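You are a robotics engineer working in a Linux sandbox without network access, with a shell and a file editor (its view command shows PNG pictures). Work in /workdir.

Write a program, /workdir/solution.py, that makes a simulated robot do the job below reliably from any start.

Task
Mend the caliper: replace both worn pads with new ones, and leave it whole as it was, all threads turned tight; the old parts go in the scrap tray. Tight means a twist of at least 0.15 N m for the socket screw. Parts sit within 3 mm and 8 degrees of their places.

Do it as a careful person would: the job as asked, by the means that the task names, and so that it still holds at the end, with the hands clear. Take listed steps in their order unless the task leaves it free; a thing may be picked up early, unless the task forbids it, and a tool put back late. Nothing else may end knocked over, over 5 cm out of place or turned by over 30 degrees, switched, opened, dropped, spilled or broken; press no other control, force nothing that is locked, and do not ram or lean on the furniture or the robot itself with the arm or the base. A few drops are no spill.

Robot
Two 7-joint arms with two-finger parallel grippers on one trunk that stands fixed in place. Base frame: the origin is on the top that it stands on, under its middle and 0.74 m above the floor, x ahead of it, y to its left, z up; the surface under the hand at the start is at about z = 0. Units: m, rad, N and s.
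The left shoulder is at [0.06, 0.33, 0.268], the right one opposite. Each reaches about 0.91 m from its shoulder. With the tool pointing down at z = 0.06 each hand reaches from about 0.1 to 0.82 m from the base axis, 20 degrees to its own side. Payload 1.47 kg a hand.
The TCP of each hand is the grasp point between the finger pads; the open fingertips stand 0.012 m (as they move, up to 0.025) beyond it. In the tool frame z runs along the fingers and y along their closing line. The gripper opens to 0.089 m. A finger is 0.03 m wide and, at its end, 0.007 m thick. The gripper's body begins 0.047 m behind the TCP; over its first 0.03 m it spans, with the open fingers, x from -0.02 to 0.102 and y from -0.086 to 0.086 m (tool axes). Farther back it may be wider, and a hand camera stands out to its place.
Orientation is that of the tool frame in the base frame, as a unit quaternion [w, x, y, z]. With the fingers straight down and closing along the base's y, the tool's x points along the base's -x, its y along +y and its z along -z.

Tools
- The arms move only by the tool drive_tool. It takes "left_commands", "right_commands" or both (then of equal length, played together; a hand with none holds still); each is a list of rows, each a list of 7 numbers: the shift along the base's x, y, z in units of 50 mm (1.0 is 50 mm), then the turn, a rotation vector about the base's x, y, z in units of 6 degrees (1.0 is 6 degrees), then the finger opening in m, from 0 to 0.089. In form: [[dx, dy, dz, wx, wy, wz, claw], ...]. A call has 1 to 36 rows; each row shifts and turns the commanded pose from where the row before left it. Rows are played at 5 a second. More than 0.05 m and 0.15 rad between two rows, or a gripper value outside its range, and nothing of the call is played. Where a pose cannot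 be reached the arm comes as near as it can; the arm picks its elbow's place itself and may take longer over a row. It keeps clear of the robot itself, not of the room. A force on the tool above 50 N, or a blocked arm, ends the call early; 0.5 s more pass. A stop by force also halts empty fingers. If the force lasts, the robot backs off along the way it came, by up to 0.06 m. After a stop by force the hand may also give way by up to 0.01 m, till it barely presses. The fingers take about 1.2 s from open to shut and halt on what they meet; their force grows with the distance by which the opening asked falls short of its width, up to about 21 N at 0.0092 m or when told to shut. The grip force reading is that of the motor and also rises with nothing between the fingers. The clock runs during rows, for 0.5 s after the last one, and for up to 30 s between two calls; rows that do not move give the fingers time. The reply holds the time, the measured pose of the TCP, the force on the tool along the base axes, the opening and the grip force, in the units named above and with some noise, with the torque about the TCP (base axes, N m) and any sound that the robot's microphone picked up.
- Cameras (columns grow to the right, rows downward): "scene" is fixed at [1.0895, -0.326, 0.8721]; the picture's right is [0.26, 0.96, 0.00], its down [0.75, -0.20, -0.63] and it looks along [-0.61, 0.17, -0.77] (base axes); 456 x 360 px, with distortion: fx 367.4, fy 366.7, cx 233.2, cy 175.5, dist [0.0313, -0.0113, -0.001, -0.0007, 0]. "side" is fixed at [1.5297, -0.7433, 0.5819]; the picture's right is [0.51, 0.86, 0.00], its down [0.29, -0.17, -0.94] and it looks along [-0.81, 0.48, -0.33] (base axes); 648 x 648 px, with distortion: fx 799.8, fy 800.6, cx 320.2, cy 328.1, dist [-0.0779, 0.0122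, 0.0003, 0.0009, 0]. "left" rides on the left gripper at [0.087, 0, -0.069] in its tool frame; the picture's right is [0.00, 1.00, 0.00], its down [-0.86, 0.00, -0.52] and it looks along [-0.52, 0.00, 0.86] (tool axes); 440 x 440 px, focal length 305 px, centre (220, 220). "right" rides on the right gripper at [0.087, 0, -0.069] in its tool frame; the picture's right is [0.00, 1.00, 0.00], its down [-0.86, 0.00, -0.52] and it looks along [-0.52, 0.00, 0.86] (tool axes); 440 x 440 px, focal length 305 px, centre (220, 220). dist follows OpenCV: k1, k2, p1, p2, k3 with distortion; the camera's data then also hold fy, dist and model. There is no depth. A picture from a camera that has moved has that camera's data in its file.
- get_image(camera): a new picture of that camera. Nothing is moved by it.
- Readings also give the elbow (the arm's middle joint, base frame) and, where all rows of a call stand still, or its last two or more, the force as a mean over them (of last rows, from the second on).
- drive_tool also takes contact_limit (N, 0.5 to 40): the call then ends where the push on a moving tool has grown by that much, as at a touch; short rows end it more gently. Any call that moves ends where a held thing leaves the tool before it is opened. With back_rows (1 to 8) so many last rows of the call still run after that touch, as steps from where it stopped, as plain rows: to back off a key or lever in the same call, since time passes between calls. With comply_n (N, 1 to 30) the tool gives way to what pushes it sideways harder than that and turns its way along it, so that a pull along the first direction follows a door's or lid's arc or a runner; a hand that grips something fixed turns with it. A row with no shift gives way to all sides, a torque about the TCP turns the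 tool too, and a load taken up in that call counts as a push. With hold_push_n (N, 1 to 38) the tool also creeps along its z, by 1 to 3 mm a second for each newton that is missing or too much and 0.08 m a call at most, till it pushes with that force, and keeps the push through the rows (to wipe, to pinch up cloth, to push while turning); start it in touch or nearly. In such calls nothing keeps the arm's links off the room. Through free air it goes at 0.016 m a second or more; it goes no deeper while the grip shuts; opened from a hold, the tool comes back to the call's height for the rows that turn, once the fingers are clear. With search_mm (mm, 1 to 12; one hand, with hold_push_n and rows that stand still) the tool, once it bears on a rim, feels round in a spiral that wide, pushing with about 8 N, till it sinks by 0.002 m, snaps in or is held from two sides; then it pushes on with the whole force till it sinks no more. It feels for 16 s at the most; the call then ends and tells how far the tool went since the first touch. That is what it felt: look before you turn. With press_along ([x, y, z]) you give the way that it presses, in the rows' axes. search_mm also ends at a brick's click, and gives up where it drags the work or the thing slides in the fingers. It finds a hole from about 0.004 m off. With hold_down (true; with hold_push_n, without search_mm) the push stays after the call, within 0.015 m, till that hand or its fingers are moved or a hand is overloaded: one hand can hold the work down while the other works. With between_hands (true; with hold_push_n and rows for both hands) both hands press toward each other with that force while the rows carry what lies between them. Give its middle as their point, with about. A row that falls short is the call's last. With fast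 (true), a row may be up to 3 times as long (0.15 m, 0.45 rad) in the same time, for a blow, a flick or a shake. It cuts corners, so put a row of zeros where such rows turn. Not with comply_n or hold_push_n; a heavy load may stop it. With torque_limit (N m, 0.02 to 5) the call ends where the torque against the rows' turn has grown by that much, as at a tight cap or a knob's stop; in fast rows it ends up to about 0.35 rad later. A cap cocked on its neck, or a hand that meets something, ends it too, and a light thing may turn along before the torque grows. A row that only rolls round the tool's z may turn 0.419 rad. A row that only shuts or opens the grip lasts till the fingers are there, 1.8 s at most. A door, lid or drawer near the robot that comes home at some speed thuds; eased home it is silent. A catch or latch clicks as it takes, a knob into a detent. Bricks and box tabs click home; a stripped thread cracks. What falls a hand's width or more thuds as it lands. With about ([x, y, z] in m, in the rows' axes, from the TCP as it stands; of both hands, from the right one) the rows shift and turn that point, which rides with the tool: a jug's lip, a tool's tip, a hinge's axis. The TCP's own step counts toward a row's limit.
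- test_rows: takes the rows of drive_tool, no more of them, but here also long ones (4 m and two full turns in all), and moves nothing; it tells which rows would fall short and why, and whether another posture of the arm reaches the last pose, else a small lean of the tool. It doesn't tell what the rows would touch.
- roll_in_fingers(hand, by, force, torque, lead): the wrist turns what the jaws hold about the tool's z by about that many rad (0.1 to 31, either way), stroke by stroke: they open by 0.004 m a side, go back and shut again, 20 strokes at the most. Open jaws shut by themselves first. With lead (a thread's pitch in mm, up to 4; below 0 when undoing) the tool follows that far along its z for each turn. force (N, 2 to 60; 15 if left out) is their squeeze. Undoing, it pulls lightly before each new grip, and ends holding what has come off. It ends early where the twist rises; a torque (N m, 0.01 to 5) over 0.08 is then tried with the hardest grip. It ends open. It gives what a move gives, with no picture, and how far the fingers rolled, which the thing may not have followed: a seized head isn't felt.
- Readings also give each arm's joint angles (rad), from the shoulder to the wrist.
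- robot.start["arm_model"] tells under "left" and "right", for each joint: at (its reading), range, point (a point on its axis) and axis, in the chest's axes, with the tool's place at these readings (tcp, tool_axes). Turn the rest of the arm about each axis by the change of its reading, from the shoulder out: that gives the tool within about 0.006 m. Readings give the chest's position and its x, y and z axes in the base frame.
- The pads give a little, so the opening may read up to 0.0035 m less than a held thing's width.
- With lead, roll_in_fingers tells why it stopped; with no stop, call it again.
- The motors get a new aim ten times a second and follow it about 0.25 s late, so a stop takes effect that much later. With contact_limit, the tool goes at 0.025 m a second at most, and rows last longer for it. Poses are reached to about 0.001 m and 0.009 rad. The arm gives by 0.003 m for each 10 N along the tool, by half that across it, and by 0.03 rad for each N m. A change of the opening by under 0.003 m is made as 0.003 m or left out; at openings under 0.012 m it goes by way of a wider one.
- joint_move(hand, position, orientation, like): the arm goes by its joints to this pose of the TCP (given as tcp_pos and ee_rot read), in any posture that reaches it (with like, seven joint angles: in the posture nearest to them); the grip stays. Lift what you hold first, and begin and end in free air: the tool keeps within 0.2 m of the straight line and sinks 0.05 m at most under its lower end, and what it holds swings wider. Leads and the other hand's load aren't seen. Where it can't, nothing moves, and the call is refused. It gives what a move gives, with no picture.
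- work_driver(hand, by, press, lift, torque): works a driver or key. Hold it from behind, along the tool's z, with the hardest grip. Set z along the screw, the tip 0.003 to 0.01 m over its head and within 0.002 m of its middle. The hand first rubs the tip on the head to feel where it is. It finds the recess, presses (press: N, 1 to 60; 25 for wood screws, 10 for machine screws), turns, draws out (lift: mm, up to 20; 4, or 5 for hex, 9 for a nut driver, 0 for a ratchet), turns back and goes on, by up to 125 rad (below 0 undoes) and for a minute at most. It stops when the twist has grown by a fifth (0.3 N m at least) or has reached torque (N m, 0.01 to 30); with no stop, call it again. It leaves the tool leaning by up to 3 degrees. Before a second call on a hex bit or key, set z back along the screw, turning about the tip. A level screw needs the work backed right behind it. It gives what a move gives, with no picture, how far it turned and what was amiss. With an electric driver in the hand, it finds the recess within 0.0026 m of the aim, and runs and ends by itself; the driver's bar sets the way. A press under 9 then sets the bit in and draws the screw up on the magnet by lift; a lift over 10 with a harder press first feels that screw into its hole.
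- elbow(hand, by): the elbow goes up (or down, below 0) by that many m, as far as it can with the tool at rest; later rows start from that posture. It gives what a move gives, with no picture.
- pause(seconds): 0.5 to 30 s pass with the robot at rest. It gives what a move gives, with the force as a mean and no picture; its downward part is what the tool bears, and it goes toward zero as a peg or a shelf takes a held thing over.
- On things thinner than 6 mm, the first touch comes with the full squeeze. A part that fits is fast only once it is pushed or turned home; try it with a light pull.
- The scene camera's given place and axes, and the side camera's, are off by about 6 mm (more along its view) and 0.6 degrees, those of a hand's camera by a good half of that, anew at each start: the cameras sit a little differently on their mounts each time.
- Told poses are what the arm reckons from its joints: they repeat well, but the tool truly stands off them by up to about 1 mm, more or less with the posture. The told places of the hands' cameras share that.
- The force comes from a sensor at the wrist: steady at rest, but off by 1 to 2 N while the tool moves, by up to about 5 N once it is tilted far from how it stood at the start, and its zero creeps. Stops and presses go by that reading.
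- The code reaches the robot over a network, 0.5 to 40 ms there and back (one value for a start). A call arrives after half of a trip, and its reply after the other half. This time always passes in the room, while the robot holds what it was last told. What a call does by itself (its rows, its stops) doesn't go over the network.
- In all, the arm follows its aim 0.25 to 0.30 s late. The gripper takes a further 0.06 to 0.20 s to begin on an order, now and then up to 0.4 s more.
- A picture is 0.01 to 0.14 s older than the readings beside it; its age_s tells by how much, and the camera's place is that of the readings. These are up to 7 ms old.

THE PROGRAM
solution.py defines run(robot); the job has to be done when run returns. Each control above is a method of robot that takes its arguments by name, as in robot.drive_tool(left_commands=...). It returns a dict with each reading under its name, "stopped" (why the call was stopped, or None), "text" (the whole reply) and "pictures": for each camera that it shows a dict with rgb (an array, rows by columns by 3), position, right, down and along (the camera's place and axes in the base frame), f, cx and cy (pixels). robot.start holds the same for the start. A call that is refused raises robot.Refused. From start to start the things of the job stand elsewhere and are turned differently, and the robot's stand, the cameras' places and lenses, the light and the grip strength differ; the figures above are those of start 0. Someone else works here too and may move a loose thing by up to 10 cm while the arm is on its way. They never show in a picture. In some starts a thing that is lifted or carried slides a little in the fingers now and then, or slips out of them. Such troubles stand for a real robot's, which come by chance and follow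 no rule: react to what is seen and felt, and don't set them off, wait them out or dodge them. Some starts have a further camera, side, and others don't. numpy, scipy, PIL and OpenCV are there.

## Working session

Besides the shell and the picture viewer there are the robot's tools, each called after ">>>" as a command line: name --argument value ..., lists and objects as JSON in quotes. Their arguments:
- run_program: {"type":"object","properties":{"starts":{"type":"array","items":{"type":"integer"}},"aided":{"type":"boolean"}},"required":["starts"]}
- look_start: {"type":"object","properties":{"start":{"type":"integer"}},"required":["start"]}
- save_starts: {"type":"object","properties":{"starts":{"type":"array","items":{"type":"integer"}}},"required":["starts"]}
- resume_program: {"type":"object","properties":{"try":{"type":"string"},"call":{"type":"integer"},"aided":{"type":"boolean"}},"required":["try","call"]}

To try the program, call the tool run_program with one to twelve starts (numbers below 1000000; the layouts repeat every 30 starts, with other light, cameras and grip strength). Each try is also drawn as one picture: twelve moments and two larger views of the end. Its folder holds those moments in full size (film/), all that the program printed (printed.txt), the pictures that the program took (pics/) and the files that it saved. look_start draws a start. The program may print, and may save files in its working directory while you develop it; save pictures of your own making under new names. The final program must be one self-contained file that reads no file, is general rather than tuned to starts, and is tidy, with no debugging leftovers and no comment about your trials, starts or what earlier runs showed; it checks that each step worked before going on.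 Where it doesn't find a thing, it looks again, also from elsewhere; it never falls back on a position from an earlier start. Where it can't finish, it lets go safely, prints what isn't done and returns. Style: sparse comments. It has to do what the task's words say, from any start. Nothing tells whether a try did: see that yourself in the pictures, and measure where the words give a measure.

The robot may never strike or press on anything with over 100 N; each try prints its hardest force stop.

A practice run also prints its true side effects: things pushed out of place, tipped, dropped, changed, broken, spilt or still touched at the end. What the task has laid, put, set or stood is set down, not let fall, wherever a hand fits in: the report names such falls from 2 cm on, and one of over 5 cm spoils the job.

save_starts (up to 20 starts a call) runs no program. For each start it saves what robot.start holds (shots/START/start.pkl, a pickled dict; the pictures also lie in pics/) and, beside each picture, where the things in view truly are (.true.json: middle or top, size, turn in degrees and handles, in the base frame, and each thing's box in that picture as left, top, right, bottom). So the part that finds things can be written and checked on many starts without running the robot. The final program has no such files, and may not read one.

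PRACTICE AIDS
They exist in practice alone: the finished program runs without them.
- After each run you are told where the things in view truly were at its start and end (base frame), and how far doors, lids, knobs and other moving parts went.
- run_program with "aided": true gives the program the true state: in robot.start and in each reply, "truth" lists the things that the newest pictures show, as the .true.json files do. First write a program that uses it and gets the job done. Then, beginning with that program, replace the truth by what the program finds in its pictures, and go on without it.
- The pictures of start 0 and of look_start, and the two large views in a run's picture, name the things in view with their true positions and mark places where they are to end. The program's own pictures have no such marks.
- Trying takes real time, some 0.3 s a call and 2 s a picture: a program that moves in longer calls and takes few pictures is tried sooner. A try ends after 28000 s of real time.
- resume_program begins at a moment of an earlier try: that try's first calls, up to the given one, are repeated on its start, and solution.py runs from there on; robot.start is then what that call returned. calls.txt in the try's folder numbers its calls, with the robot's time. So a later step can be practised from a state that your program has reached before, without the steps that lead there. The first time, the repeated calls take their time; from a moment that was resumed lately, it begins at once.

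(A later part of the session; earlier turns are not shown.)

View /workdir/v/a.png

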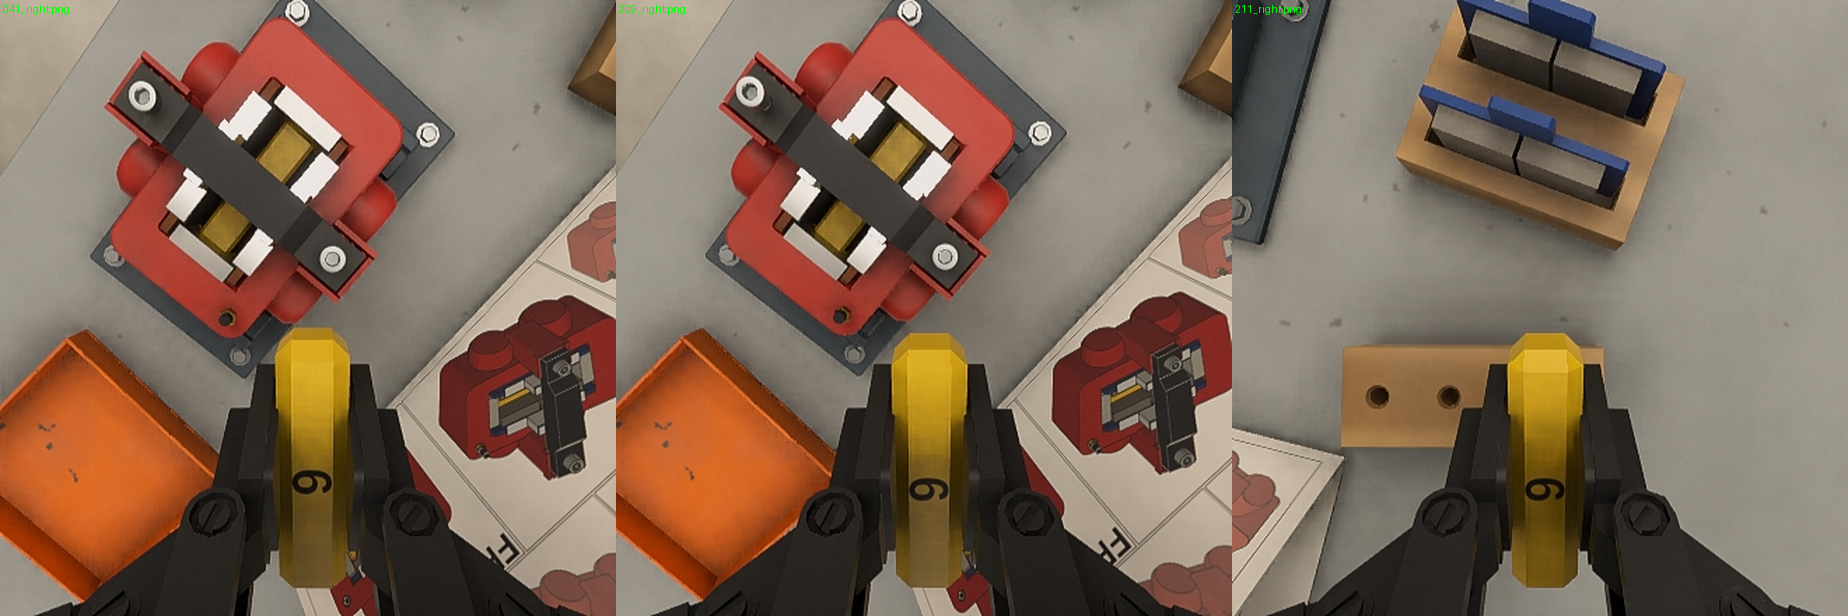

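```bash
cd /workdir && cat src/30_vision.py; grep -n "KEY" src/20_shapes.py
```

```text
# ---------------------------------------------------------------- pictures

def camera_pose(picture):
    u, _, vt = np.linalg.svd(np.c_[picture['right'], picture['down'], picture['along']])
    return pose(picture['position'], u @ vt)


class View:
    """One picture with its camera's pose and the boxes of the hand that may hide things in it."""

    def __init__(self, picture, mount=np.eye(4), blinds=()):
        self.rgb = np.asarray(picture['rgb'])[..., :3]
        self.told = camera_pose(picture)
        self.camera = self.told @ mount
        self.focal = float(picture['f']), float(picture.get('fy', picture['f']))
        self.centre = float(picture['cx']) - 0.5, float(picture['cy']) - 0.5
        self.dist = [float(k) for k in picture.get('dist', (0, 0))[:2]]
        self.size = np.array(self.rgb.shape[1::-1])
        self.blinds = list(blinds)
        self.tone = cv2.GaussianBlur(np.sqrt(self.rgb.astype(np.float32) / 255 + 0.02), (0, 0), 0.7)

    def pixels(self, x, y, z):
        """Columns and rows of points given in the camera's frame."""
        z = np.maximum(z, 1e-3)
        x, y = np.clip(x / z, -1.5, 1.5), np.clip(y / z, -1.5, 1.5)
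        if any(self.dist):
            r2 = x * x + y * y
            bulge = 1 + r2 * (self.dist[0] + self.dist[1] * r2)
            x, y = x * bulge, y * bulge
        return x * self.focal[0] + self.centre[0], y * self.focal[1] + self.centre[1]

    def project(self, points, camera=None):
        return np.transpose(self.pixels(*at(inv(self.camera if camera is None else camera), points).T))

    def inside(self, uv, rim=3):
        return ((uv > rim) & (uv < self.size - 1 - rim)).all(-1)

    def read(self, maps, layers, points, shifts):
        """For each shift of the points, the values of their layers there and which of them are in the picture."""
        to_camera, (width, height) = inv(self.camera), self.size.tolist()
        u, v = self.pixels(*(np.float32(at(to_camera, points).T[:, None])
                             + np.float32(to_camera[:3, :3] @ shifts.T)[..., None]))
        inside = (u > 1) & (u < width - 2) & (v > 1) & (v < height - 2)
        cells = ((v + 0.5).astype(np.int32) + np.int32(layers * height)) * width + (u + 0.5).astype(np.int32)
        return maps.take(cells, mode='clip'), inside

    @cached_property
    def tint_maps(self):
        """For each tint, how well each pixel suits it, from 0 to 255."""
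        rgb = cv2.GaussianBlur(self.rgb.astype(np.float32), (0, 0), 0.8) + 2
        plain = (rgb.max(2) < 1.35 * rgb.min(2)) & (rgb.mean(2) > 60)
        rgb = rgb / np.median(rgb[plain] if plain.any() else rgb.reshape(-1, 3), axis=0)
        hue, *rest = cv2.split(cv2.cvtColor(rgb.astype(np.float32), cv2.COLOR_RGB2HSV))
        planes = [(hue + 60) % 360 - 60] + rest
        return np.array([np.uint8(255 * np.prod([np.clip(np.minimum(plane - lo, hi - plane) / blur + 0.5, 0, 1)
                                                 for plane, (lo, hi), blur in zip(planes, bounds, (6, 0.1, 0.15))], 0))
                         for bounds in TINTS.values()])

    @cached_property
    def edge_maps(self):
        """For eight directions, the distance in eighths of a pixel to an edge that runs across it."""
        gx, gy = (cv2.Sobel(self.tone, -1, *d, scale=1 / 8) for d in ((1, 0), (0, 1)))
        xx, xy, yy = (gx * gx).sum(2), (gx * gy).sum(2), (gy * gy).sum(2)
        strength, angle = np.sqrt(xx + yy), 0.5 * np.arctan2(2 * xy, xx - yy)
        v, u = np.indices(strength.shape, np.float32)
        sides = [cv2.remap(strength, u + s * np.cos(angle), v + s * np.sin(angle), cv2.INTER_LINEAR) for s in (-1, 1)]
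        crest = (strength >= np.maximum(*sides)) & (strength > 0.014)
        edges = [crest & (np.abs(np.cos(angle - k * np.pi / 8)) > np.cos(0.3)) for k in range(8)]
        return np.array([np.uint8(np.minimum(cv2.distanceTransform(np.uint8(~edge), cv2.DIST_L2, 3), 31) * 8 + 0.5)
                         for edge in edges])

    def without(self, boxes):
        """This view with all clues wiped out where the boxes show."""
        mask, view = np.zeros(self.rgb.shape[:2], np.uint8), copy.copy(self)
        for B, half in boxes:
            cv2.fillConvexPoly(mask, cv2.convexHull(np.int32(self.project(at(B, CORNERS * half)))), 255)
        view.tint_maps, view.edge_maps = self.tint_maps & ~mask, self.edge_maps | mask
        return view

    def edges_of(self, shape, T, others):
        """The shape's edge points that show, with their pixels and the normals there."""
        points, ways = at(T, shape.edges[:, :3]), shape.edges[:, 3:6] @ T[:3, :3].T
        sides = np.cross(ways, points - self.camera[:3, 3])
        points = points + sides * shape.edges[:, 6:] / (norm(sides, axis=1, keepdims=True) + 1e-9)
        shows = ~hidden(self.camera[:3, 3], points, placed(T, shape.boxes) + others + self.blinds)
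        uv = self.project(points[shows])
        along = self.project(points[shows] + ways[shows] * MM) - uv
        normals = along[:, ::-1] * [-1, 1] / (norm(along, axis=1, keepdims=True) + 1e-9)
        return points[shows], uv, normals

    def edge_offsets(self, uv, normals, radius):
        """How far along each normal the likeliest edge lies, and a weight for it."""
        steps = np.arange(-radius - 1, radius + 1.01, 0.25)
        probe = (uv[:, None] + normals[:, None] * steps[:, None]).astype(np.float32)
        tone = cv2.remap(self.tone, probe[..., 0], probe[..., 1], cv2.INTER_CUBIC)
        rise, steps = norm(tone[:, 4:] - tone[:, :-4], axis=2), steps[3:-3]
        before, mid, after = rise[:, :-2], rise[:, 1:-1], rise[:, 2:]
        merit = (mid >= before) * (mid > after) * np.minimum(mid, 0.12) * np.exp(-0.85 * (steps / radius) ** 2)
        best = np.arange(len(uv)), merit.argmax(1)
        fine = 0.125 * (before - after)[best] / np.minimum((before - 2 * mid + after)[best], -1e-9)
        found = (merit[best] > 0) & (mid[best] > 0.015) & self.inside(uv)
        return steps[best[1]] + np.clip(fine, -0.25, 0.25), found * np.minimum(mid[best] / 0.06, 1)


def grid(a, b, span, step):
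    """Shifts on a square lattice in the plane of the directions a and b."""
    ticks = np.arange(-round(span / step), round(span / step) + 1) * step
    return (ticks[:, None, None] * a + ticks[:, None] * b).reshape(-1, 3)


def thinned(count, most):
    return np.linspace(0, count - 1, min(count, most)).astype(int)


def scan(shape, poses, shifts, views, others=(), blur=2 * MM, colours=True):
    """The best of the poses, each tried with each shift, by edges and colours; with its score from 0 to 1."""
    best, middle, colours = (-1, poses[0]), poses[0][:3, 3], colours and len(shape.dots) > 0
    views = [view for view in views if view.inside(view.project(middle), -250)]
    for T in poses:
        total, count = np.zeros((2, 2, len(shifts)))
        for view in views:
            points, _, normals = view.edges_of(shape, T, list(others))
            layers = np.round(np.arctan2(normals[:, 1], normals[:, 0]) / (np.pi / 8)).astype(int) % 8
            reach = np.clip(blur * view.focal[0] / norm(middle - view.camera[:3, 3]), 1, 8)
            clues = [(view.edge_maps, layers, points, np.exp(-0.5 * (np.arange(256) / 8 / reach) ** 2))]
            if colours:
                dots = at(T, shape.dots)
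                shows = ~hidden(view.camera[:3, 3], dots, placed(T, shape.boxes) + list(others) + view.blinds)
                clues.append((view.tint_maps, shape.tints[shows], dots[shows], np.arange(256) / 255))
            for k, (maps, layers, points, worth) in enumerate(clues):
                some = thinned(len(points), 120)
                values, inside = view.read(maps, layers[some], points[some], shifts)
                total[k] += (np.float32(worth).take(values) * inside).sum(1)
                count[k] += inside.sum(1)
        scores = (total / (count + 12))[:1 + colours].mean(0)
        if scores.max() > best[0]:
            best = scores.max(), pose(T[:3, 3] + shifts[scores.argmax()], T[:3, :3])
    return best


def refine(shape, T, views, spread, others=(), axes=None, radii=(4, 3, 2.5, 2, 1.5, 1.5)):
    """Fits the edges. The pose may move by about spread (3 shifts, 3 turns) in the frame axes.

    Gives the pose and the share of the edge points that lie on an edge."""
    axes = flat(*T[:2, 3], yaw_of(T), T[2, 3]) if axes is None else axes
    start, twist, share = T, np.zeros(6), 0.0
    for radius in radii:
        A, b, hits = [np.diag(1 / np.asarray(spread))], [-twist / spread], []
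        for view in views:
            points, uv, normals = view.edges_of(shape, T, list(others))
            if not view.inside(uv).any():
                continue
            offsets, weights = view.edge_offsets(uv, normals, radius)
            hits += list(((np.abs(offsets) < 0.9) & (weights > 0.3))[view.inside(uv)])
            ways = [np.tile(w, (len(uv), 1)) for w in axes[:3, :3].T]
            ways += [np.cross(w, points - axes[:3, 3]) for w in ways]
            slopes = np.array([((view.project(points + w * 1e-5) - uv) * normals).sum(1) / 1e-5 for w in ways]).T
            weights = np.sqrt(weights / (1 + (offsets / (0.35 * radius)) ** 2)) / 0.7
            A.append(slopes * weights[:, None])
            b.append(offsets * weights)
        twist = twist + np.linalg.lstsq(np.vstack(A), np.concatenate(b), rcond=None)[0]
        T = axes @ nudged(np.eye(4), twist) @ inv(axes) @ start
        share = sum(hits) / (len(hits) + 5)
    return T, share


def spread_of(x, y, z, rx, ry, rz):
    """A spread from mm and degrees."""
    return np.r_[np.array([x, y, z]) * MM, rad([rx, ry, rz])]


STANDING = spread_of(5, 5, 0.4, 0.15, 0.15, 4)


def yawed(T, angles):
    return [nudged(T, np.r_[0, 0, 0, 0, 0, a]) for a in rad(angles)]


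def search(shape, poses, views, span, others=()):
    """Finds a thing that stands on the bench within span of one of the poses."""
    _, T = scan(shape, poses, grid(X, Y, span, 6 * MM), views, others, 4 * MM)
    return scan(shape, yawed(T, np.arange(-8, 9, 2)), grid(X, Y, 7.5 * MM, 1.5 * MM), views, others, 1.2 * MM)


def sight(shape, T, view, spread, others):
    """Fits a shape near the pose T. Gives the pose and the share of its edges that match."""
    fit = partial(refine, shape, views=[view], spread=spread, others=others, radii=(3, 2.5, 2, 1.5, 1.5))
    poses = yawed(T, np.degrees(spread[5]) * np.array([0, -1, -0.5, 0.5, 1]))
    shifts = grid(X, Y, 2 * spread[0], spread[0] / 3)
    found = [fit(scan(shape, poses, shifts, [view], others, spread[0] / 3, colours)[1]) for colours in (True, False)]
    kept, moved = fit(T), max(found, key=lambda pair: pair[1])
    return moved if moved[1] > kept[1] + 0.05 else kept


def climb(shape, T, views, others):
    """Fits a shape that may lie any way, from a rough pose. Gives the pose and the share of its edges that match."""
    cube = np.array(list(itertools.product(range(-2, 3), repeat=3)))
    for step in np.array([4, 4, 3, 3, 2, 2, 1.5, 1]) * MM:
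        middle = pose(at(T, shape.middle))
        turns = [middle @ spin(way * step * 55) @ inv(middle) @ T for way in np.vstack([0 * X, X, Y, Z, -X, -Y, -Z])]
        _, T = scan(shape, turns, cube * step, views, others, step * 0.8)
    return refine(shape, T, views, spread_of(2, 2, 2, 3, 3, 3), others, pose(at(T, shape.middle)))


def likely_spots(views, tint, height, width, centre, radius):
    """The places on the bench, within radius of centre, where most of a colour shows at that height."""
    x, y = np.meshgrid(*(np.arange(-radius, radius, 0.01) + c for c in centre[:2]))
    total, seen = np.zeros(x.shape), np.full(x.shape, 0.5)
    for view in views:
        values, inside = view.read(view.tint_maps, TINT[tint], np.c_[x.flat, y.flat, 0 * x.ravel()], Z[None] * height)
        total, seen = total + (values * inside).reshape(x.shape), seen + inside.reshape(x.shape)
    heat, spots = cv2.GaussianBlur(total / seen, (0, 0), width / 0.03), []
    heat[np.hypot(x - centre[0], y - centre[1]) > radius] = -1
    for _ in range(5):
        k = heat.argmax()
        spots.append((x.flat[k], y.flat[k]))
        heat[np.hypot(x - x.flat[k], y - y.flat[k]) < max(0.6 * width, 0.05)] = -1
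    return spots


def mount_from(shape, T, views):
    """The hand camera's true pose against its told one, and the pose of the shape, from several views."""
    points = shape.edges[::4, :3]
    targets = []
    for view in views:
        _, own = search(shape, yawed(T, (-10, 0, 10)), [view], 24 * MM)
        own, share = refine(shape, own, [view], spread_of(4, 4, 6, 1, 1, 2), axes=own @ pose(Z * 0.1),
                            radii=(5, 4, 3, 3, 2, 2, 1.5, 1.5))
        if share > 0.5:
            targets.append((view, view.project(at(own, points))))
    if len(targets) < 3:
        return None
    spread = np.r_[spread_of(4, 4, 5, 0.6, 0.6, 0.6), spread_of(30, 30, 0.3, 0.05, 0.05, 20)]

    def misses(x):
        mount, stand = nudged(np.eye(4), (x * spread)[:6]), nudged(T, (x * spread)[6:])
        return np.concatenate([x] + [0.2 * (view.project(at(stand, points), view.told @ mount) - uv).ravel()
                                     for view, uv in targets])

    x = least_squares(misses, np.zeros(12), loss='soft_l1').x
    if np.sqrt(np.mean(misses(x)[12:] ** 2)) / 0.2 > 1.2:
        return None
    return nudged(np.eye(4), (x * spread)[:6]), nudged(T, (x * spread)[6:])
133:KEY = Shape(
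171:KEY_IN_HOLDER = flat(-0.035, 0, np.pi / 2, 0.006)
```

```bash
cd /workdir && for d in runs/0[5-7]*; do f=$d/log.txt; [ -f $f ] || continue; awk -v d=$(basename $d) '/take key/{g=$0; sub(/.*take key/,"",g); sub(/\].*/,"",g)} /gauge key/{l=$0} /SLID/{ if (l!="") print d, g, "|", l; l=""} /gauge (new|worn|bar|spring|screw)/{l=""}' $f; done | sed -E 's/  +/ /g' | cut -c1-140 | head -70
```

```text
050_start162 | [211 452s] gauge key 0.66 [ 1.7 -0.4 -0.2 -3.4 -14.8 0. ] 0.0176
051_start164 0.018 [-0.34 0. -0.94 | [64 115s] gauge key 0.7193 [-3.7 0.3 0.1 -1.1 43.7 -1.6] 0.018
051_start164 0.018 [-0.34 0. -0.94 | [96 182s] gauge key 0.8269 [-6. -0.2 0.6 0.6 78.5 2.6] 0.018
051_start164 0.018 [-0.34 0. -0.94 | [132 242s] gauge key 0.8448 [ 0.6 0.1 1.3 -1.7 -9.5 -0.5] 0.018
051_start164 0.018 [-0.34 0. -0.94 | [141 260s] gauge key 0.8621 [ 0.3 0. 1.6 1.8 -2.1 1.3] 0.018
051_start164 0.018 [-0.34 0. -0.94 | [160 288s] gauge key 0.75 [-3.1 0.1 -0.6 -0.4 36. -1.8] 0.018
051_start164 0.018 [-0.34 0. -0.94 | [243 470s] gauge key 0.7857 [-0. -0.1 1.5 1.2 2.8 0.3] 0.018
051_start164 0.018 [-0.34 0. -0.94 | [273 533s] gauge key 0.7544 [ 0.8 0. 1.2 -1.1 -14.4 0.6] 0.018
051_start164 0.018 [-0.34 0. -0.94 | [299 608s] gauge key 0.7018 [-2.4 0.3 -0.1 -1.2 37.9 -0.4] 0.018
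051_start164 0.018 [-0.34 0. -0.94 | [353 762s] gauge key 0.7679 [ 0.1 -0.1 1.4 0.8 1.1 1.6] 0.018
051_start164 0.018 [-0.34 0. -0.94 | [574 1099s] gauge key 0.807 [ 2. 0.1 0.6 1.8 -17.9 -2.1] 0.018
051_start164 0.018 [-0.34 0. -0.94 | [588 1125s] gauge key 0.7931 [-2.1 -0.1 0.6 1.9 30.2 0.4] 0.018
051_start164 0.018 [-0.34 0. -0.94 | [659 1281s] gauge key 0.8077 [-6.9 0.2 0.9 -0.2 92.6 -0.7] 0.018
051_start164 0.018 [-0.34 0. -0.94 | [661 1284s] gauge key 0.8077 [-1.3 0.3 -1.3 -1.7 13.7 -1.6] 0.018
051_start164 0.018 [-0.34 0. -0.94 | [747 1447s] gauge key 0.7679 [-0.8 0.1 1.4 -1.6 11.7 -1.7] 0.018
051_start164 0.018 [-0.34 0. -0.94 | [809 1639s] gauge key 0.8095 [-10.9 0.2 -1.7 3.9 139. -0.6] 0.018
051_start164 0.018 [-0.34 0. -0.94 | [870 1774s] gauge key 0.807 [ 0.8 0.2 0.9 -1.3 -8.3 -2.1] 0.018
051_start164 0.018 [-0.34 0. -0.94 | [878 1791s] gauge key 0.6964 [-3.1 -0. 0.8 1.9 43.7 2. ] 0.018
051_start169 0.018 [ 0. 0. -1. | [425 786s] gauge key 0.881 [-13.1 -0.6 0.6 -10. 154. -1.4] 0.0176
051_start170 0.018 [ 0. 0. -1. | [37 49s] gauge key 0.759 [ 0.9 0.1 -4.4 -1.6 -4.4 -0.3] 0.0181
051_start170 0.018 [ 0. 0. -1. | [64 109s] gauge key 0.7957 [-0.9 -0.6 -3.2 -1.2 7.1 0.3] 0.0181
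051_start170 0.018 [ 0. 0. -1. | [81 147s] gauge key 0.8211 [-1.3 0.2 -1.3 2.5 13.2 -3.4] 0.0181
051_start170 0.018 [ 0. 0. -1. | [100 185s] gauge key 0.8764 [ 0.1 -0.1 0.9 -3.4 7.2 -1.5] 0.0181
051_start170 0.018 [ 0. 0. -1. | [125 243s] gauge key 0.8511 [ 0.1 -0.2 -2.3 1. -1.3 2.9] 0.0181
051_start170 0.018 [ 0. 0. -1. | [165 331s] gauge key 0.8526 [-1.1 0.5 -2.7 1.6 13. -0.5] 0.0181
051_start170 0.018 [ 0. 0. -1. | [388 662s] gauge key 0.8049 [-1.2 -0.3 -3.5 -2.9 6.3 -1.3] 0.0181
051_start170 0.018 [ 0. 0. -1. | [417 736s] gauge key 0.8214 [-0.7 -0.1 -1.4 -0.3 10.5 -1.2] 0.0181
051_start170 0.018 [ 0. 0. -1. | [467 842s] gauge key 0.7766 [ 0.1 -0.1 -4.7 -0.4 -6.6 2.1] 0.0181
051_start170 0.018 [ 0. 0. -1. | [505 914s] gauge key 0.8421 [ 0.8 0.1 -4.8 0.1 -9.3 -0.5] 0.0181
051_start170 0.018 [ 0. 0. -1. | [535 966s] gauge key 0.8462 [ 0.7 0.1 -4.3 -1.5 -8.1 -2.5] 0.0176
051_start172 0.018 [ 0. 0. -1. | [35 51s] gauge key 0.8289 [-0.3 -0. -1.9 -4.5 -3.6 -4.6] 0.0176
051_start172 0.018 [ 0. 0. -1. | [83 166s] gauge key 0.7975 [ 0. 0.2 -1.7 2.2 -2.3 2.5] 0.0181
051_start172 0.018 [ 0. 0. -1. | [380 663s] gauge key 0.7922 [ 0.2 0.2 -3.9 -2.7 -2.8 -0.5] 0.0181
051_start172 0.018 [ 0. 0. -1. | [453 839s] gauge key 0.6883 [ 0.5 -0.1 -2.6 0.6 -14. 1.8] 0.0181
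051_start173 0.018 [ 0. 0. -1. | [64 113s] gauge key 0.7848 [ 0.1 -0.4 -5. -4.4 -1. -1.5] 0.018
051_start173 0.018 [ 0. 0. -1. | [116 224s] gauge key 0.8 [ 0. -0.1 -5.2 -2.1 -4.7 -0.7] 0.018
051_start173 0.018 [ 0. 0. -1. | [145 296s] gauge key 0.875 [ 0.4 0.1 -6.8 -2.3 -6.3 -1.5] 0.018
051_start173 0.018 [ 0. 0. -1. | [168 334s] gauge key 0.7978 [ -2. -0.7 -15.3 -4.7 -0.4 -0.4] 0.018
051_start173 0.018 [ 0. 0. -1. | [212 412s] gauge key 0.7975 [ -0.5 -1. -4.6 -10.2 2.2 -0.7] 0.018
051_start173 0.018 [ 0. 0. -1. | [236 459s] gauge key 0.7975 [ 0.6 1.1 -0.7 8.9 0.4 0.2] 0.018
051_start176 0.018 [ 0. 0. -1. | [35 50s] gauge key 0.7471 [ 0.3 -0.8 -11.8 -7.2 -2.4 -0.7] 0.018
051_start176 0.018 [ 0. 0. -1. | [75 146s] gauge key 0.7742 [ 0.9 -0.2 -3.4 -2.7 -11.3 -0.2] 0.018
051_start176 0.018 [ 0. 0. -1. | [98 180s] gauge key 0.7412 [ 1. -1. -7.5 -5.7 -2.6 1. ] 0.018
051_start176 0.018 [ 0. 0. -1. | [144 282s] gauge key 0.8161 [-0.8 -0.2 -3.6 -3.4 10.8 -2.9] 0.018
051_start176 0.018 [ 0. 0. -1. | [168 340s] gauge key 0.8118 [ 1. 0. -0.2 -1.8 -8. -1.5] 0.018
051_start176 0.018 [ 0. 0. -1. | [176 358s] gauge key 0.8 [-0.9 0.7 -1.1 4.4 5.5 -0.8] 0.018
051_start176 0.018 [ 0. 0. -1. | [398 717s] gauge key 0.7531 [-1.3 0.4 0.9 6. 17.5 0.7] 0.0176
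051_start176 0.018 [ 0. 0. -1. | [418 758s] gauge key 0.747 [ 0.9 -0.4 -5.9 -3.8 -13.5 -6. ] 0.018
051_start176 0.018 [ 0. 0. -1. | [441 819s] gauge key 0.7882 [ 0.2 -0.3 -4. -3.4 -5.1 3.4] 0.018
051_start177 0.018 [ 0. 0. -1. | [452 836s] gauge key 0.8481 [0.1 0.6 2.1 8.9 0.1 2.6] 0.0175
051_start178 0.018 [ 0. 0. -1. | [40 62s] gauge key 0.8734 [ 0.1 0. -1.8 -1.4 0.5 -0.4] 0.0175
051_start178 0.018 [ 0. 0. -1. | [339 582s] gauge key 0.859 [-0.7 -0.2 -0.9 -3.5 4.6 -2.3] 0.0175
051_start179 0.018 [-0.34 0. -0.94 | [35 53s] gauge key 0.6786 [-5. -0.2 -1.1 1. 61.3 2.4] 0.0179
051_start179 0.018 [-0.34 0. -0.94 | [59 102s] gauge key 0.8281 [-8.3 0.2 1.3 -2.2 92.2 -2.2] 0.0179
051_start179 0.018 [-0.34 0. -0.94 | [101 154s] gauge key 0.76 [ 11.7 0. -2.8 1.2 -76.4 0.3] 0.0179
051_start179 0.018 [-0.34 0. -0.94 | [109 169s] gauge key 0.8393 [-14.8 0.3 0. -0.5 205.9 -2.6] 0.0179
051_start179 0.018 [-0.34 0. -0.94 | [132 206s] gauge key 0.678 [ 1.7 0. -0.5 -1.2 -19.6 -0.6] 0.0179
051_start179 0.018 [-0.34 0. -0.94 | [144 230s] gauge key 0.8814 [ -9.3 -0. -1.2 0.3 158.3 1.4] 0.0179
051_start179 0.018 [-0.34 0. -0.94 | [167 264s] gauge key 0.6167 [ 1.7 0.2 0.4 -2.2 -29.8 -4.3] 0.0179
051_start179 0.018 [-0.34 0. -0.94 | [181 290s] gauge key 0.6897 [-6.1 -0.3 1.4 -0.1 97.9 7.4] 0.0179
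051_start179 0.018 [-0.34 0. -0.94 | [199 326s] gauge key 0.8103 [ 0.6 -0. 1. 0.8 -11.3 1.1] 0.0179
051_start179 0.018 [-0.34 0. -0.94 | [277 500s] gauge key 0.68 [-3. 0.1 1.2 0.6 41.1 -1.1] 0.0179
051_start179 0.018 [-0.34 0. -0.94 | [279 505s] gauge key 0.8387 [-2.3 0.1 -0.8 0.4 28.7 -0.3] 0.0179
051_start179 0.018 [-0.34 0. -0.94 | [298 533s] gauge key 0.8448 [ 1.6 -0.2 -1.1 0.2 -16.5 0.2] 0.0179
051_start179 0.018 [-0.34 0. -0.94 | [325 588s] gauge key 0.8793 [ 0.1 0.1 1.2 -1.3 1.7 0.9] 0.0179
051_start179 0.018 [-0.34 0. -0.94 | [334 607s] gauge key 0.8814 [ 0.6 0.2 1.1 -2.4 -2.9 -1.4] 0.0179
051_start179 0.018 [-0.34 0. -0.94 | [374 749s] gauge key 0.7759 [-2.1 -0.2 0.1 1. 32.8 0.5] 0.0179
051_start179 0.018 [-0.34 0. -0.94 | [396 806s] gauge key 0.8525 [-11.2 0.2 -3.3 2.2 144.2 -2.9] 0.0179
051_start179 0.07 [-0. -0.83 -0.56 | [450 896s] gauge key 0.881 [ 1.4 -0.3 6.7 -1.4 -74.5 -5. ] 0.07
051_start179 0.018 [-0.34 0. -0.94 | [475 940s] gauge key 0.7895 [-4.8 -0. -0.6 -2.2 57.6 0. ] 0.0179
```

```bash
cd /workdir && for d in runs/05[3-9]* runs/0[67]*; do f=$d/log.txt; [ -f $f ] || continue; awk -v d=$(basename $d) '/take key/{g=$0; sub(/.*take key/,"",g); sub(/\].*/,"",g)} /gauge key/{l=$0} /SLID/{ if (l!="") print d, g, "|", l; l=""} /gauge (new|worn|bar|spring|screw)/{l=""}' $f; done | sed -E 's/  +/ /g' | grep -e '0.018 \[-0.34' -e '0.018 \[-0.17' | cut -c1-140 | head -70; sed -n 125,145p src/20_shapes.py; sed -n 1,60p src/20_shapes.py
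```

```text
060_start185 0.018 [-0.34 0. -0.94 | [94 244s] gauge key 0.7759 [ 0.9 0.1 1.6 -1. -3.3 -3. ] 0.0182
060_start185 0.018 [-0.34 0. -0.94 | [189 546s] gauge key 0.8276 [-0.6 -0.1 0.9 -1.7 16.3 2.5] 0.0182
060_start185 0.018 [-0.34 0. -0.94 | [443 970s] gauge key 0.7719 [ 1.4 0.1 0.4 0.2 -13.1 -1. ] 0.0182
060_start185 0.018 [-0.34 0. -0.94 | [501 1178s] gauge key 0.7586 [ 0.1 0.2 1. 0. 12.1 -2. ] 0.0182
061_start194 0.018 [-0.34 0. -0.94 | [33 49s] gauge key 0.8511 [-0.2 -0.2 1. 0.8 2.4 1.6] 0.0181
061_start194 0.018 [-0.34 0. -0.94 | [154 312s] gauge key 0.8696 [ 0.3 -0. 3.1 -3.7 3.5 -3. ] 0.0181
061_start194 0.018 [-0.34 0. -0.94 | [226 526s] gauge key 0.7955 [ 0.8 0. 2. -0.4 -2.1 -1.3] 0.0181
061_start194 0.018 [-0.34 0. -0.94 | [457 876s] gauge key 0.8235 [ 1.3 -0.1 -0.8 -0.2 -18.6 2.8] 0.0181
061_start194 0.018 [-0.34 0. -0.94 | [571 1121s] gauge key 0.8958 [-0.7 0.1 2.1 -3.1 12.8 -5.2] 0.0181
061_start194 0.018 [-0.34 0. -0.94 | [649 1414s] gauge key 0.7174 [ 0.3 -0.2 2.8 1. 4.4 2.8] 0.0181
061_start194 0.018 [-0.34 0. -0.94 | [666 1444s] gauge key 0.8478 [-0.1 -0. 1.1 -1.3 3.7 -1.1] 0.0181
065_start209 0.018 [-0.34 0. -0.94 | [37 55s] gauge key 0.7879 [ -1. -0.6 -15.2 -4.8 64.8 0. ] 0.018
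065_start209 0.018 [-0.34 0. -0.94 | [63 94s] gauge key 0.7931 [ 1.3 -0.2 -0.4 -0.5 -12.8 3.7] 0.018
065_start209 0.018 [-0.34 0. -0.94 | [124 234s] gauge key 0.8 [ 1.1 -0.1 1.7 -3. -12.3 -0.3] 0.018
065_start209 0.018 [-0.34 0. -0.94 | [172 329s] gauge key 0.7895 [-2.3 0.2 0.9 -1.5 29.5 -1.6] 0.018
065_start209 0.018 [-0.34 0. -0.94 | [226 439s] gauge key 0.8431 [ 0.8 -0.5 2.2 -1.3 -8.3 -1.5] 0.018
065_start209 0.018 [-0.34 0. -0.94 | [244 478s] gauge key 0.8085 [-1.2 0.1 2.5 -0.6 12.2 1.5] 0.018
065_start209 0.018 [-0.34 0. -0.94 | [261 512s] gauge key 0.75 [-4.3 0.1 -0. 2.3 63.1 1.8] 0.018
065_start209 0.018 [-0.34 0. -0.94 | [306 586s] gauge key 0.6923 [-0.1 0.3 1.1 0.1 3.7 -1.6] 0.018
065_start209 0.018 [-0.34 0. -0.94 | [402 886s] gauge key 0.7727 [ 2.8 0.3 5.3 1.3 -29.3 -1.3] 0.018
065_start209 0.018 [-0.34 0. -0.94 | [417 917s] gauge key 0.8636 [ 0.9 -0. 1.6 1.2 -7.3 -0.5] 0.018
065_start209 0.018 [-0.34 0. -0.94 | [426 936s] gauge key 0.8182 [-2. -0.1 0.8 -0.2 17.5 1. ] 0.018
065_start209 0.018 [-0.34 0. -0.94 | [639 1270s] gauge key 0.8913 [ 5.3 -0.1 2.7 -0.5 -65.2 1. ] 0.018
065_start209 0.018 [-0.34 0. -0.94 | [658 1301s] gauge key 0.8125 [ 2.4 -0. 1. -1.6 -37.8 -0.5] 0.018
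065_start209 0.018 [-0.34 0. -0.94 | [661 1306s] gauge key 0.7451 [-0.6 0. 1.2 -0.8 6.1 2.7] 0.018
065_start209 0.018 [-0.34 0. -0.94 | [680 1333s] gauge key 0.8333 [ 4.8 -0.1 -1. -2.3 -69.6 2.2] 0.018
065_start209 0.018 [-0.34 0. -0.94 | [728 1436s] gauge key 0.8197 [ 2.2 0.6 3.7 2.2 -32.3 -0.4] 0.018
065_start209 0.018 [-0.34 0. -0.94 | [730 1440s] gauge key 0.8163 [ 7.7 -0.6 3. 0.5 -88.2 2.6] 0.018
065_start209 0.018 [-0.34 0. -0.94 | [739 1449s] gauge key 0.76 [-3.9 0.1 -0.6 -1.6 40.1 -0.1] 0.018
065_start209 0.018 [-0.34 0. -0.94 | [761 1481s] gauge key 0.8413 [ -1.8 0. -0.7 0.2 -45.4 4.7] 0.018
065_start209 0.018 [-0.34 0. -0.94 | [838 1650s] gauge key 0.7812 [-0.1 -0.2 2.2 -1. 5.7 0.3] 0.018
065_start209 0.018 [-0.34 0. -0.94 | [884 1795s] gauge key 0.7812 [ 0.2 0.3 3.7 0.5 -3.7 -3.4] 0.018
065_start209 0.018 [-0.34 0. -0.94 | [913 1875s] gauge key 0.8148 [ 0.5 -0. 2.4 1. -2.9 1.3] 0.0176
070_start215 0.018 [-0.34 0. -0.94 | [95 241s] gauge key 0.7778 [ 2.5 -0.2 4.5 -1.4 -30.2 1.1] 0.0179
070_start215 0.018 [-0.34 0. -0.94 | [108 267s] gauge key 0.8246 [-1.6 -0.1 0.9 -0.7 20.2 0.9] 0.0179
070_start215 0.018 [-0.34 0. -0.94 | [156 434s] gauge key 0.7843 [-0.2 -0.2 2.9 -3.5 8.9 0.5] 0.0179
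070_start215 0.018 [-0.34 0. -0.94 | [166 451s] gauge key 0.8627 [ 0.6 0.1 1.8 -1.7 -4.7 -3.7] 0.0179
070_start215 0.018 [-0.34 0. -0.94 | [380 774s] gauge key 0.6786 [ 1.3 0. 0.8 -0.5 -7.1 1.2] 0.0179
070_start215 0.018 [-0.34 0. -0.94 | [437 954s] gauge key 0.7451 [-0.2 0.2 3.1 3.4 3.6 0.2] 0.0179
070_start215 0.018 [-0.34 0. -0.94 | [449 980s] gauge key 0.7556 [ 1.5 -0.3 2.7 -3.7 -17. 3.2] 0.0179
070_start215 0.018 [-0.34 0. -0.94 | [501 1177s] gauge key 0.8837 [-0.5 -0. 4. -2.3 13. -2.9] 0.0179
070_start215 0.018 [-0.34 0. -0.94 | [512 1198s] gauge key 0.6875 [-1.8 0.1 1.7 -0.3 22.5 -1.4] 0.0179
071_start224 0.018 [-0.34 0. -0.94 | [173 361s] gauge key 0.7826 [ 20.3 -0.8 7.2 -4.1 -235.7 1.5] 0.0179
071_start239 0.018 [-0.34 0. -0.94 | [35 50s] gauge key 0.8103 [-2.7 -0. 1.5 0.8 19. 4.7] 0.018
071_start239 0.018 [-0.34 0. -0.94 | [141 288s] gauge key 0.6786 [-2.6 -0.1 2. -2.6 59.3 -3.2] 0.018
071_start239 0.018 [-0.34 0. -0.94 | [235 531s] gauge key 0.8065 [ -9.7 0.1 -2. -2.6 125.6 -1.9] 0.018
071_start239 0.018 [-0.34 0. -0.94 | [238 537s] gauge key 0.8 [-3.2 -0.1 1.4 5. 34.8 0. ] 0.018
071_start239 0.018 [-0.34 0. -0.94 | [255 563s] gauge key 0.807 [ 0.2 -0.2 -1. 0.7 -4.4 2. ] 0.018
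071_start239 0.018 [-0.34 0. -0.94 | [290 684s] gauge key 0.8214 [ 0.8 0.3 1.7 -0.4 -3.6 -3.4] 0.018
071_start245 0.018 [-0.34 0. -0.94 | [75 187s] gauge key 0.8615 [-11. 0.2 -1.2 1.5 141.9 -0.7] 0.0181
071_start245 0.018 [-0.17 0. -0.98 | [164 377s] gauge key 0.7191 [ 7. 0.4 -6.1 -0.2 -115.4 -0.7] 0.0181
    [ring(0, 0, 8, 6.4, 20), ring(0, 0, 0, 6.4, 12), rod(0, 8, 6.4, 3), rod(-20, 0, 3.9, 8)])
SPRING = Shape(
    twinned('x', (-17.6, 17.6, -5.2, 5.2, 0, 18), (17.6, 40, -6.6, 6.6, -0.4, 1.2)),
    [frame(17.6, 5.25, 18, 10, 4), mirrored('y', line((-17, 5.25, 0), (17, 5.25, 0), 6)),
     mirrored('xy', outline([(17.6, 5.25, 18), (17.6, 5.25, 1.2), (17.6, 6.6, 1.2), (40.1, 6.6, 1.2), (40.1, 0, 1.2)],
                            (5, 0, 7, 3)))])
WORN_PAD, NEW_PAD = pad_shape('brown', 7.5), pad_shape('blue', 13.8)
# origin at the tip; the handle lies along x
KEY = Shape(
    [(-34.5, 34.5, -5, 5, 79, 90), (-31, 31, -8.8, 8.8, 79, 90, 'yellow'), (-31, 31, -5, 5, 75, 95, 'yellow'),
     (-2.6, 2.6, -2.6, 2.6, 0, 75)],
    [frame(31.3, 5.05, 95, 18, 6), rod(1, 60, 3.25, 14),
     mirrored('y', line((-31, 9, 90.4), (31, 9, 90.4), 16), line((-31, 9, 78.7), (31, 9, 78.7), 10),
              line((-31, 5, 74.6), (31, 5, 74.6), 10), line((-2.3, 1.95, 0), (2.3, 1.95, 0), 12)),
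     mirrored('x', line((35, -5, 90.4), (35, 5, 90.4), 6), line((35, -5, 78.7), (35, 5, 78.7), 6),
              line((1.95, -2.3, 0), (1.95, 2.3, 0), 12))], 6.0)
HOLDER = Shape(
    [(-65.8, 65.8, -24.9, 24.9, 0, 35.8, 'wood')],
    [frame(65.9, 25, 35.8, 20, 10), frame(65.9, 25, 0, 12, 6),
     ring(-35, 0, 35.8, 5.1, 12), ring(11.4, 0, 35.8, 5.4, 12), ring(47.2, 0, 35.8, 5.4, 12)], 12.0)
RACK = Shape(

# ---------------------------------------------------------------- shapes (mm)

def line(a, b, count, aside=0.0):
    """Points on a straight edge, each with the edge's direction and how far aside it shows, from wherever it is seen."""
    a, b = np.array(a, float), np.array(b, float)
    along = (b - a) / norm(b - a)
    return np.c_[np.linspace(a + 1.2 * along, b - 1.2 * along, count), np.tile(np.r_[along, aside], (count, 1))]


def rod(bottom, top, radius, count):
    return np.vstack([line((0, 0, bottom), (0, 0, top), count, aside) for aside in (-radius, radius)])


def outline(corners, counts):
    return np.vstack([line(a, b, n) for a, b, n in zip(corners, corners[1:], counts) if n])


def frame(x, y, z, nx, ny):
    return outline([(-x, -y, z), (x, -y, z), (x, y, z), (-x, y, z), (-x, -y, z)], (nx, ny, nx, ny))


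def ring(x, y, z, radius, count=16):
    c, s = np.cos(np.arange(count) * 2 * np.pi / count), np.sin(np.arange(count) * 2 * np.pi / count)
    return np.c_[x + radius * c, y + radius * s, z + 0 * c, -s, c, 0 * c, 0 * c]


def mirrored(axes, *edges):
    edges = np.vstack(edges)
    for axis in axes:
        edges = np.vstack([edges, edges * (1 - 2 * (np.arange(7) % 3 == 'xy'.index(axis)))])
    return edges


def twinned(axes, *blocks):
    blocks = list(blocks)
    for k in (2 * 'xy'.index(axis) for axis in axes):
        blocks += [b[:k] + (-b[k + 1], -b[k]) + b[k + 2:] for b in blocks if b[k] != -b[k + 1]]
    return blocks


# bounds of hue (degrees), saturation and brightness against the bench's
TINTS = {
    'red': ((-8, 10), (0.42, 2), (0.15, 9)),
    'orange': ((13, 26), (0.55, 2), (0.5, 9)),
    'yellow': ((38, 56), (0.45, 2), (0.6, 9)),
    'wood': ((25, 37), (0.3, 0.65), (0.3, 9)),
    'brown': ((11, 25), (0.42, 0.75), (0.15, 1.05)),
    'blue': ((212, 240), (0.35, 2), (0.12, 9)),
    'slate': ((195, 235), (0.08, 0.4), (0.15, 0.8)),
    'black': ((-99, 399), (-1, 0.3), (-1, 0.62)),
    'white': ((-99, 399), (-1, 0.14), (1.1, 9)),
}
TINT = {name: k for k, name in enumerate(TINTS)}


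class Shape:
    """Boxes for clearance and hiding, sharp edges for fitting and coloured dots for searching."""

    def __init__(self, blocks, edges, pitch=8.0):
```

```bash
cd /workdir && sed -n 1,215p src/50_bench.py; cat t30.py | head -40
```

```text
# ---------------------------------------------------------------- finding things and getting about

class Thing:
    def __init__(self, name, shape, T, base=None):
        self.name, self.shape, self.pose, self.base = name, shape, T, base
        self.lost, self.fell = False, False
        self.seats = [(base, inv(base.pose) @ T)] if base else []

    def root(self):
        return self.base.root() if self.base else self


def filled(shape, part, seats):
    for T in seats:
        shape = shape.joined(part, T)
    return shape


# how each thing looks at the start: shape, then the tint, height and width of its boldest patch, and its symmetry
FIRST_LOOKS = {
    'caliper': (CALIPER.joined(filled(BAR, SCREW, SCREWS_IN_BAR), BAR_SEAT), 'red', 0.08, 0.16, 180),
    'leaflet': (LEAFLET, 'red', 0.1, 0.3, 360),
    'tray': (TRAY, 'orange', 0.01, 0.17, 90),
    'holder': (HOLDER.joined(KEY, KEY_IN_HOLDER), 'yellow', 0.092, 0.05, 360),
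    'rack': (filled(RACK, NEW_PAD, PADS_IN_RACK), 'blue', 0.05, 0.09, 360),
}
CAMERA_IN_TOOL = pose((0.087, 0, -0.069), turn(Y * -0.545) @ turn(Z * np.pi / 2))


class Bench:
    """What is known of the things on the bench, and the ways to look at them and to move among them."""

    def __init__(self, robot):
        self.robot = robot
        self.arms = [Arm(robot, side) for side in ('left', 'right')]
        self.things, self.strays, self.far, self.near = {}, set(), [], []
        self.held, self.hold, self.grasp = None, None, None

    def add(self, name, shape, T, base=None):
        self.things[name] = Thing(name, shape, base.pose @ T if base else T, base)
        return self.things[name]

    def shift(self, thing, T):
        """Gives a thing a new pose; what sits in it goes along."""
        for other in self.things.values():
            if other.base is thing:
                self.shift(other, T @ inv(thing.pose) @ other.pose)
        thing.pose = T

    def boxes(self, *skip):
        """The boxes of all things but those to skip, the held one where the hand has it."""
        if self.held:
            self.held.pose = self.arm.pose @ self.hold
        return [b for t in self.things.values() if t not in skip and not t.lost for b in placed(t.pose, t.shape.boxes)]

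    def obstacles(self):
        leaflet, bar = self.things.get('leaflet'), self.things.get('bar')
        wide = placed(leaflet.pose, leaflet.shape.boxes) if leaflet else [box(215, 1100, -900, 900, 0, 270)]
        heads = placed(bar.pose, LOOSE_HEADS) if bar and not bar.base and bar is not self.held else []
        # a key that has slipped out may still stand in a screw
        standing = [b for t in self.things.values() if t.lost and t.shape is KEY for b in placed(t.pose, KEY.boxes)]
        return self.boxes(self.held, leaflet) + grown(wide, 0.008) + heads + grown(standing, 0.025) + [BENCH]

    def gap(self, hands, links):
        """The least gap between balls of the hand or the arm and what stands around them."""
        around = self.obstacles() + TRUNK + [OTHER_ARM[self.arm.side]]
        return min(clearance(np.vstack([hands, links]), around), clearance(hands, ARM_BASES))

    def room(self, postures, opening, loaded=False):
        """The least gap round the arm in any of the postures."""
        hand = hand_balls(opening)
        if loaded and self.held:
            load = at(self.hold, self.held.shape.edges[::3, :3])
            hand = np.vstack([hand, np.c_[load, np.full(len(load), 0.004)]])
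        tools, links = zip(*map(self.arm.link_balls, postures))
        return self.gap(np.vstack([balls_at(T, hand) for T in tools]), np.vstack(links))

    def stations(self, T, joints):
        """Poses over T, each with its posture, from which a swing may start or at which it may end."""
        found = [(0, T, joints)]
        inward = (self.arm.shoulder - T[:3, 3]) * [1, 1, 0]
        for rise in (0.04, 0.08, 0.13, 0.2, 0.29):
            for pull in (0, 0.4, 0.8):
                A = pose(Z * rise + inward / norm(inward) * rise * pull) @ T
                posture = self.arm.posture(A, joints, 3.0)
                if posture is not None:
                    found.append((rise, A, posture))
                    break
        return found

    def path(self, A, first, B, last, straight):
        """Poses to pass and postures from A to B, by the joints or on the straight line. None if the arm can't follow."""
        postures = np.linspace(first, last, 16 if straight else 24)
        poses = [self.arm.chain(joints)[0] for joints in postures]
        if not straight:
            return ([A, B], postures) if min(T[2, 3] for T in poses) > min(A[2, 3], B[2, 3]) - 0.04 else None
        poses, postures = [pose(p, T[:3, :3]) for p, T in zip(np.linspace(A[:3, 3], B[:3, 3], 16), poses)], [first]
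        for T in poses[1:]:
            postures.append(self.arm.posture(T, postures[-1], 3.05))
            if postures[-1] is None or abs(postures[-1][6] - postures[-2][6]) > 1:
                return None
        return [A] + poses[1:-1] + [B], np.vstack([postures, np.linspace(postures[-1], last, 5)[1:]])

    def route(self, T, opening):
        """A clear way from over the hand to over T: its poses and its last posture. None if there is none."""
        arm = self.arm
        goal = arm.posture(T, roll=2.9)
        if goal is None or self.room([goal], opening) < -0.004:
            return None
        if np.abs(goal - arm.joints).max() < 0.3 and self.room(np.linspace(arm.joints, goal, 4)[1:], opening, True) > 0:
            return [arm.aim], None
        best = np.clip(self.room([arm.joints, goal], opening, True), -0.015, 0) - 0.002, None
        ways = itertools.product(self.stations(arm.aim, arm.joints), self.stations(T, goal), {False, bool(self.held)})
        for (_, A, first), (_, B, last), straight in sorted(ways, key=lambda way: way[0][0] + way[1][0] - 0.2 * way[2]):
            path = self.path(A, first, B, last, straight)
            if path:
                room = self.room(np.vstack([path[1], (arm.joints + first) / 2, (last + goal) / 2]), opening, True)
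                if room > best[0] + 0.001:
                    best = room, (path[0], last)
                if room > 0.012:
                    break
        return best[1]

    def travel(self, T, claw=None, route=None):
        """Takes the hand to T through free air: up, across and down, and slowly if it carries something."""
        arm = self.arm
        route = route or self.route(T, max(arm.opening, claw or 0))
        if route is None:
            raise Trouble('there is no clear way for the arm')
        poses, last = route
        if poses[0] is not arm.aim:
            arm.move(poses[0])
            self.check_move()
        trace('travel', bool(self.held), len(poses))
        if len(poses) > 2:
            arm.follow(poses[1:])
            self.check_move()
        if len(poses) == 2 or len(poses) > 2 and np.abs(arm.joints - last).max() > 0.12:
            arm.jump(poses[-1], last)
            self.check_move()
        if poses[-1] is not T or claw not in (None, arm.claw):
            arm.move(T, claw=claw)
            self.check_move()
        if norm(arm.pose[:3, 3] - T[:3, 3]) > 0.008:
            arm.aim = arm.pose
            raise Trouble('the arm fell short of its place')

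    def approach(self, T, by, claw=None):
        """Moves straight to T if that is close, else travels to the pose by first."""
        gap = gap_between(self.arm.aim, T)
        if norm(gap[:2]) > 0.04 or abs(gap[2]) > 0.07 or norm(gap[3:]) > 0.25:
            self.travel(by, claw)
        if norm(gap_between(self.arm.aim, T) / spread_of(1, 1, 1, 1, 1, 1)) > 1:
            self.arm.move(T)
            self.check_move()

    def rise(self, height, step=0.035):
        """Takes the hand straight up to that height, if it is lower."""
        if height > self.arm.aim[2, 3]:
            self.arm.move(raised(self.arm.aim, height - self.arm.aim[2, 3]), step)
            self.check_move()

    def lose(self, part, reason):
        part.base, part.lost = None, True
        raise Trouble(f'the {part.name} {reason}')

    def check_hold(self):
        arm, part = self.arm, self.held
        if part and (arm.opening < max(self.grasp.width - 0.0045, MM) or 'left the tool' in (arm.stopped or '')):
            part.pose, part.fell, self.held = arm.pose @ self.hold, True, None
            self.lose(part, 'has slipped out of the fingers')

    def check_move(self):
        self.check_hold()
        if self.arm.stopped:
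            raise Trouble(f'the arm was stopped: {self.arm.stopped}')

    def look(self, target, distance, avoid=()):
        """A picture of a point from that distance, from a bearing unlike those of the views to avoid."""
        choices = []
        for yaw, tilt in itertools.product(rad(np.arange(0, 360, 30)), rad((0, 15, 30, -15))):
            T = flat(0, 0, yaw) @ DOWN @ spin(Y * tilt)
            camera = T @ CAMERA_IN_TOOL
            T = pose(target - at(camera, np.array([0, -0.12, 1]) * distance)) @ T
            joints = self.arm.posture(T)
            if joints is not None:
                alike = sum(max(camera[:3, 0] @ view.camera[:3, 0], 0) for view in avoid)
                choices.append((0.3 * np.abs(joints - self.arm.joints).max() + abs(tilt - 0.3) + 2 * alike, T, joints))
        for _, T, joints in sorted(choices, key=lambda choice: choice[0]):
            route = self.room([joints], self.arm.opening, True) > 0.015 and self.route(T, self.arm.opening)
            if route:
                self.travel(T, route=route)
                return self.arm.view()
        return None

    def fixed_views(self):
        names = [name for name in self.robot.start['pictures'] if name not in ('left', 'right')]
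        return [View(self.robot.get_image(camera=name)['pictures'][name]) for name in names]

    def guesses(self, name, views):
        """Poses on the bench that a thing may have, each with its score, the best first."""
        shape, tint, height, width, period = FIRST_LOOKS[name]
        step = max(0.009, width / 18)
        region = (self.things['caliper'].pose[:2, 3], 0.55) if self.things else ((0.6, 0), 0.8)
        found = []
        for x, y in likely_spots(views, tint, height, width, *region):
            _, T = scan(shape, yawed(flat(x, y, 0), np.arange(0, period, 12)),
                        grid(X, Y, max(0.045, width * 0.45), step), views, blur=step)
            found.append(scan(shape, yawed(T, np.arange(-9, 10, 3)), grid(X, Y, 0.016, 0.004), views, blur=0.006))
        return sorted(found, key=lambda pair: -pair[0])

    def find_caliper(self):
        """Finds the caliper, picks the arm for it and parks the other one."""
import sys,glob,pickle,json
src=''.join(open(f).read() for f in sorted(glob.glob('src/*.py'))); exec(src)
def trace(*a): pass
from pic import pics
from PIL import Image
def getview(run,call,opening=0.0177):
    st=pickle.load(open(sorted(glob.glob(f'runs/{run}/state_*.pkl'))[0],'rb'))
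    f=pics(run)[call]; d=json.load(open(f[:-4]+'.json')); d['rgb']=np.array(Image.open(f))
    tool=camera_pose(d)@inv(CAMERA_IN_TOOL)
    return View(d,st['mount'],placed(tool,finger_boxes(opening))),tool
def overlay(view,shape,T,crop,s):
    x0,y0,x1,y1=crop
    im=cv2.resize(np.uint8(np.sqrt(view.rgb[y0:y1,x0:x1]/255)*255),None,fx=s,fy=s,interpolation=cv2.INTER_CUBIC)
    if shape is not None:
        p,uv,n=view.edges_of(shape,T,[])
        for u,v in uv: cv2.circle(im,(int((u-x0+.5)*s),int((v-y0+.5)*s)),2,(255,0,0),-1)
    return im
if __name__=='__main__':
    ims=[]
    for run,call in (('042_start156',32),('042_start156',85),('042_start156',137),('042_start157',32)):
        try: v,tool=getview(run,call)
        except KeyError: print(list(pics(run))[-20:]); continue
        ims.append(overlay(v,KEY,tool@inv(min(GRIPS[KEY],key=lambda g:g.cost).tool),(175,200,275,430),5))
    Image.fromarray(np.hstack(ims)).save('v/a.png')
```

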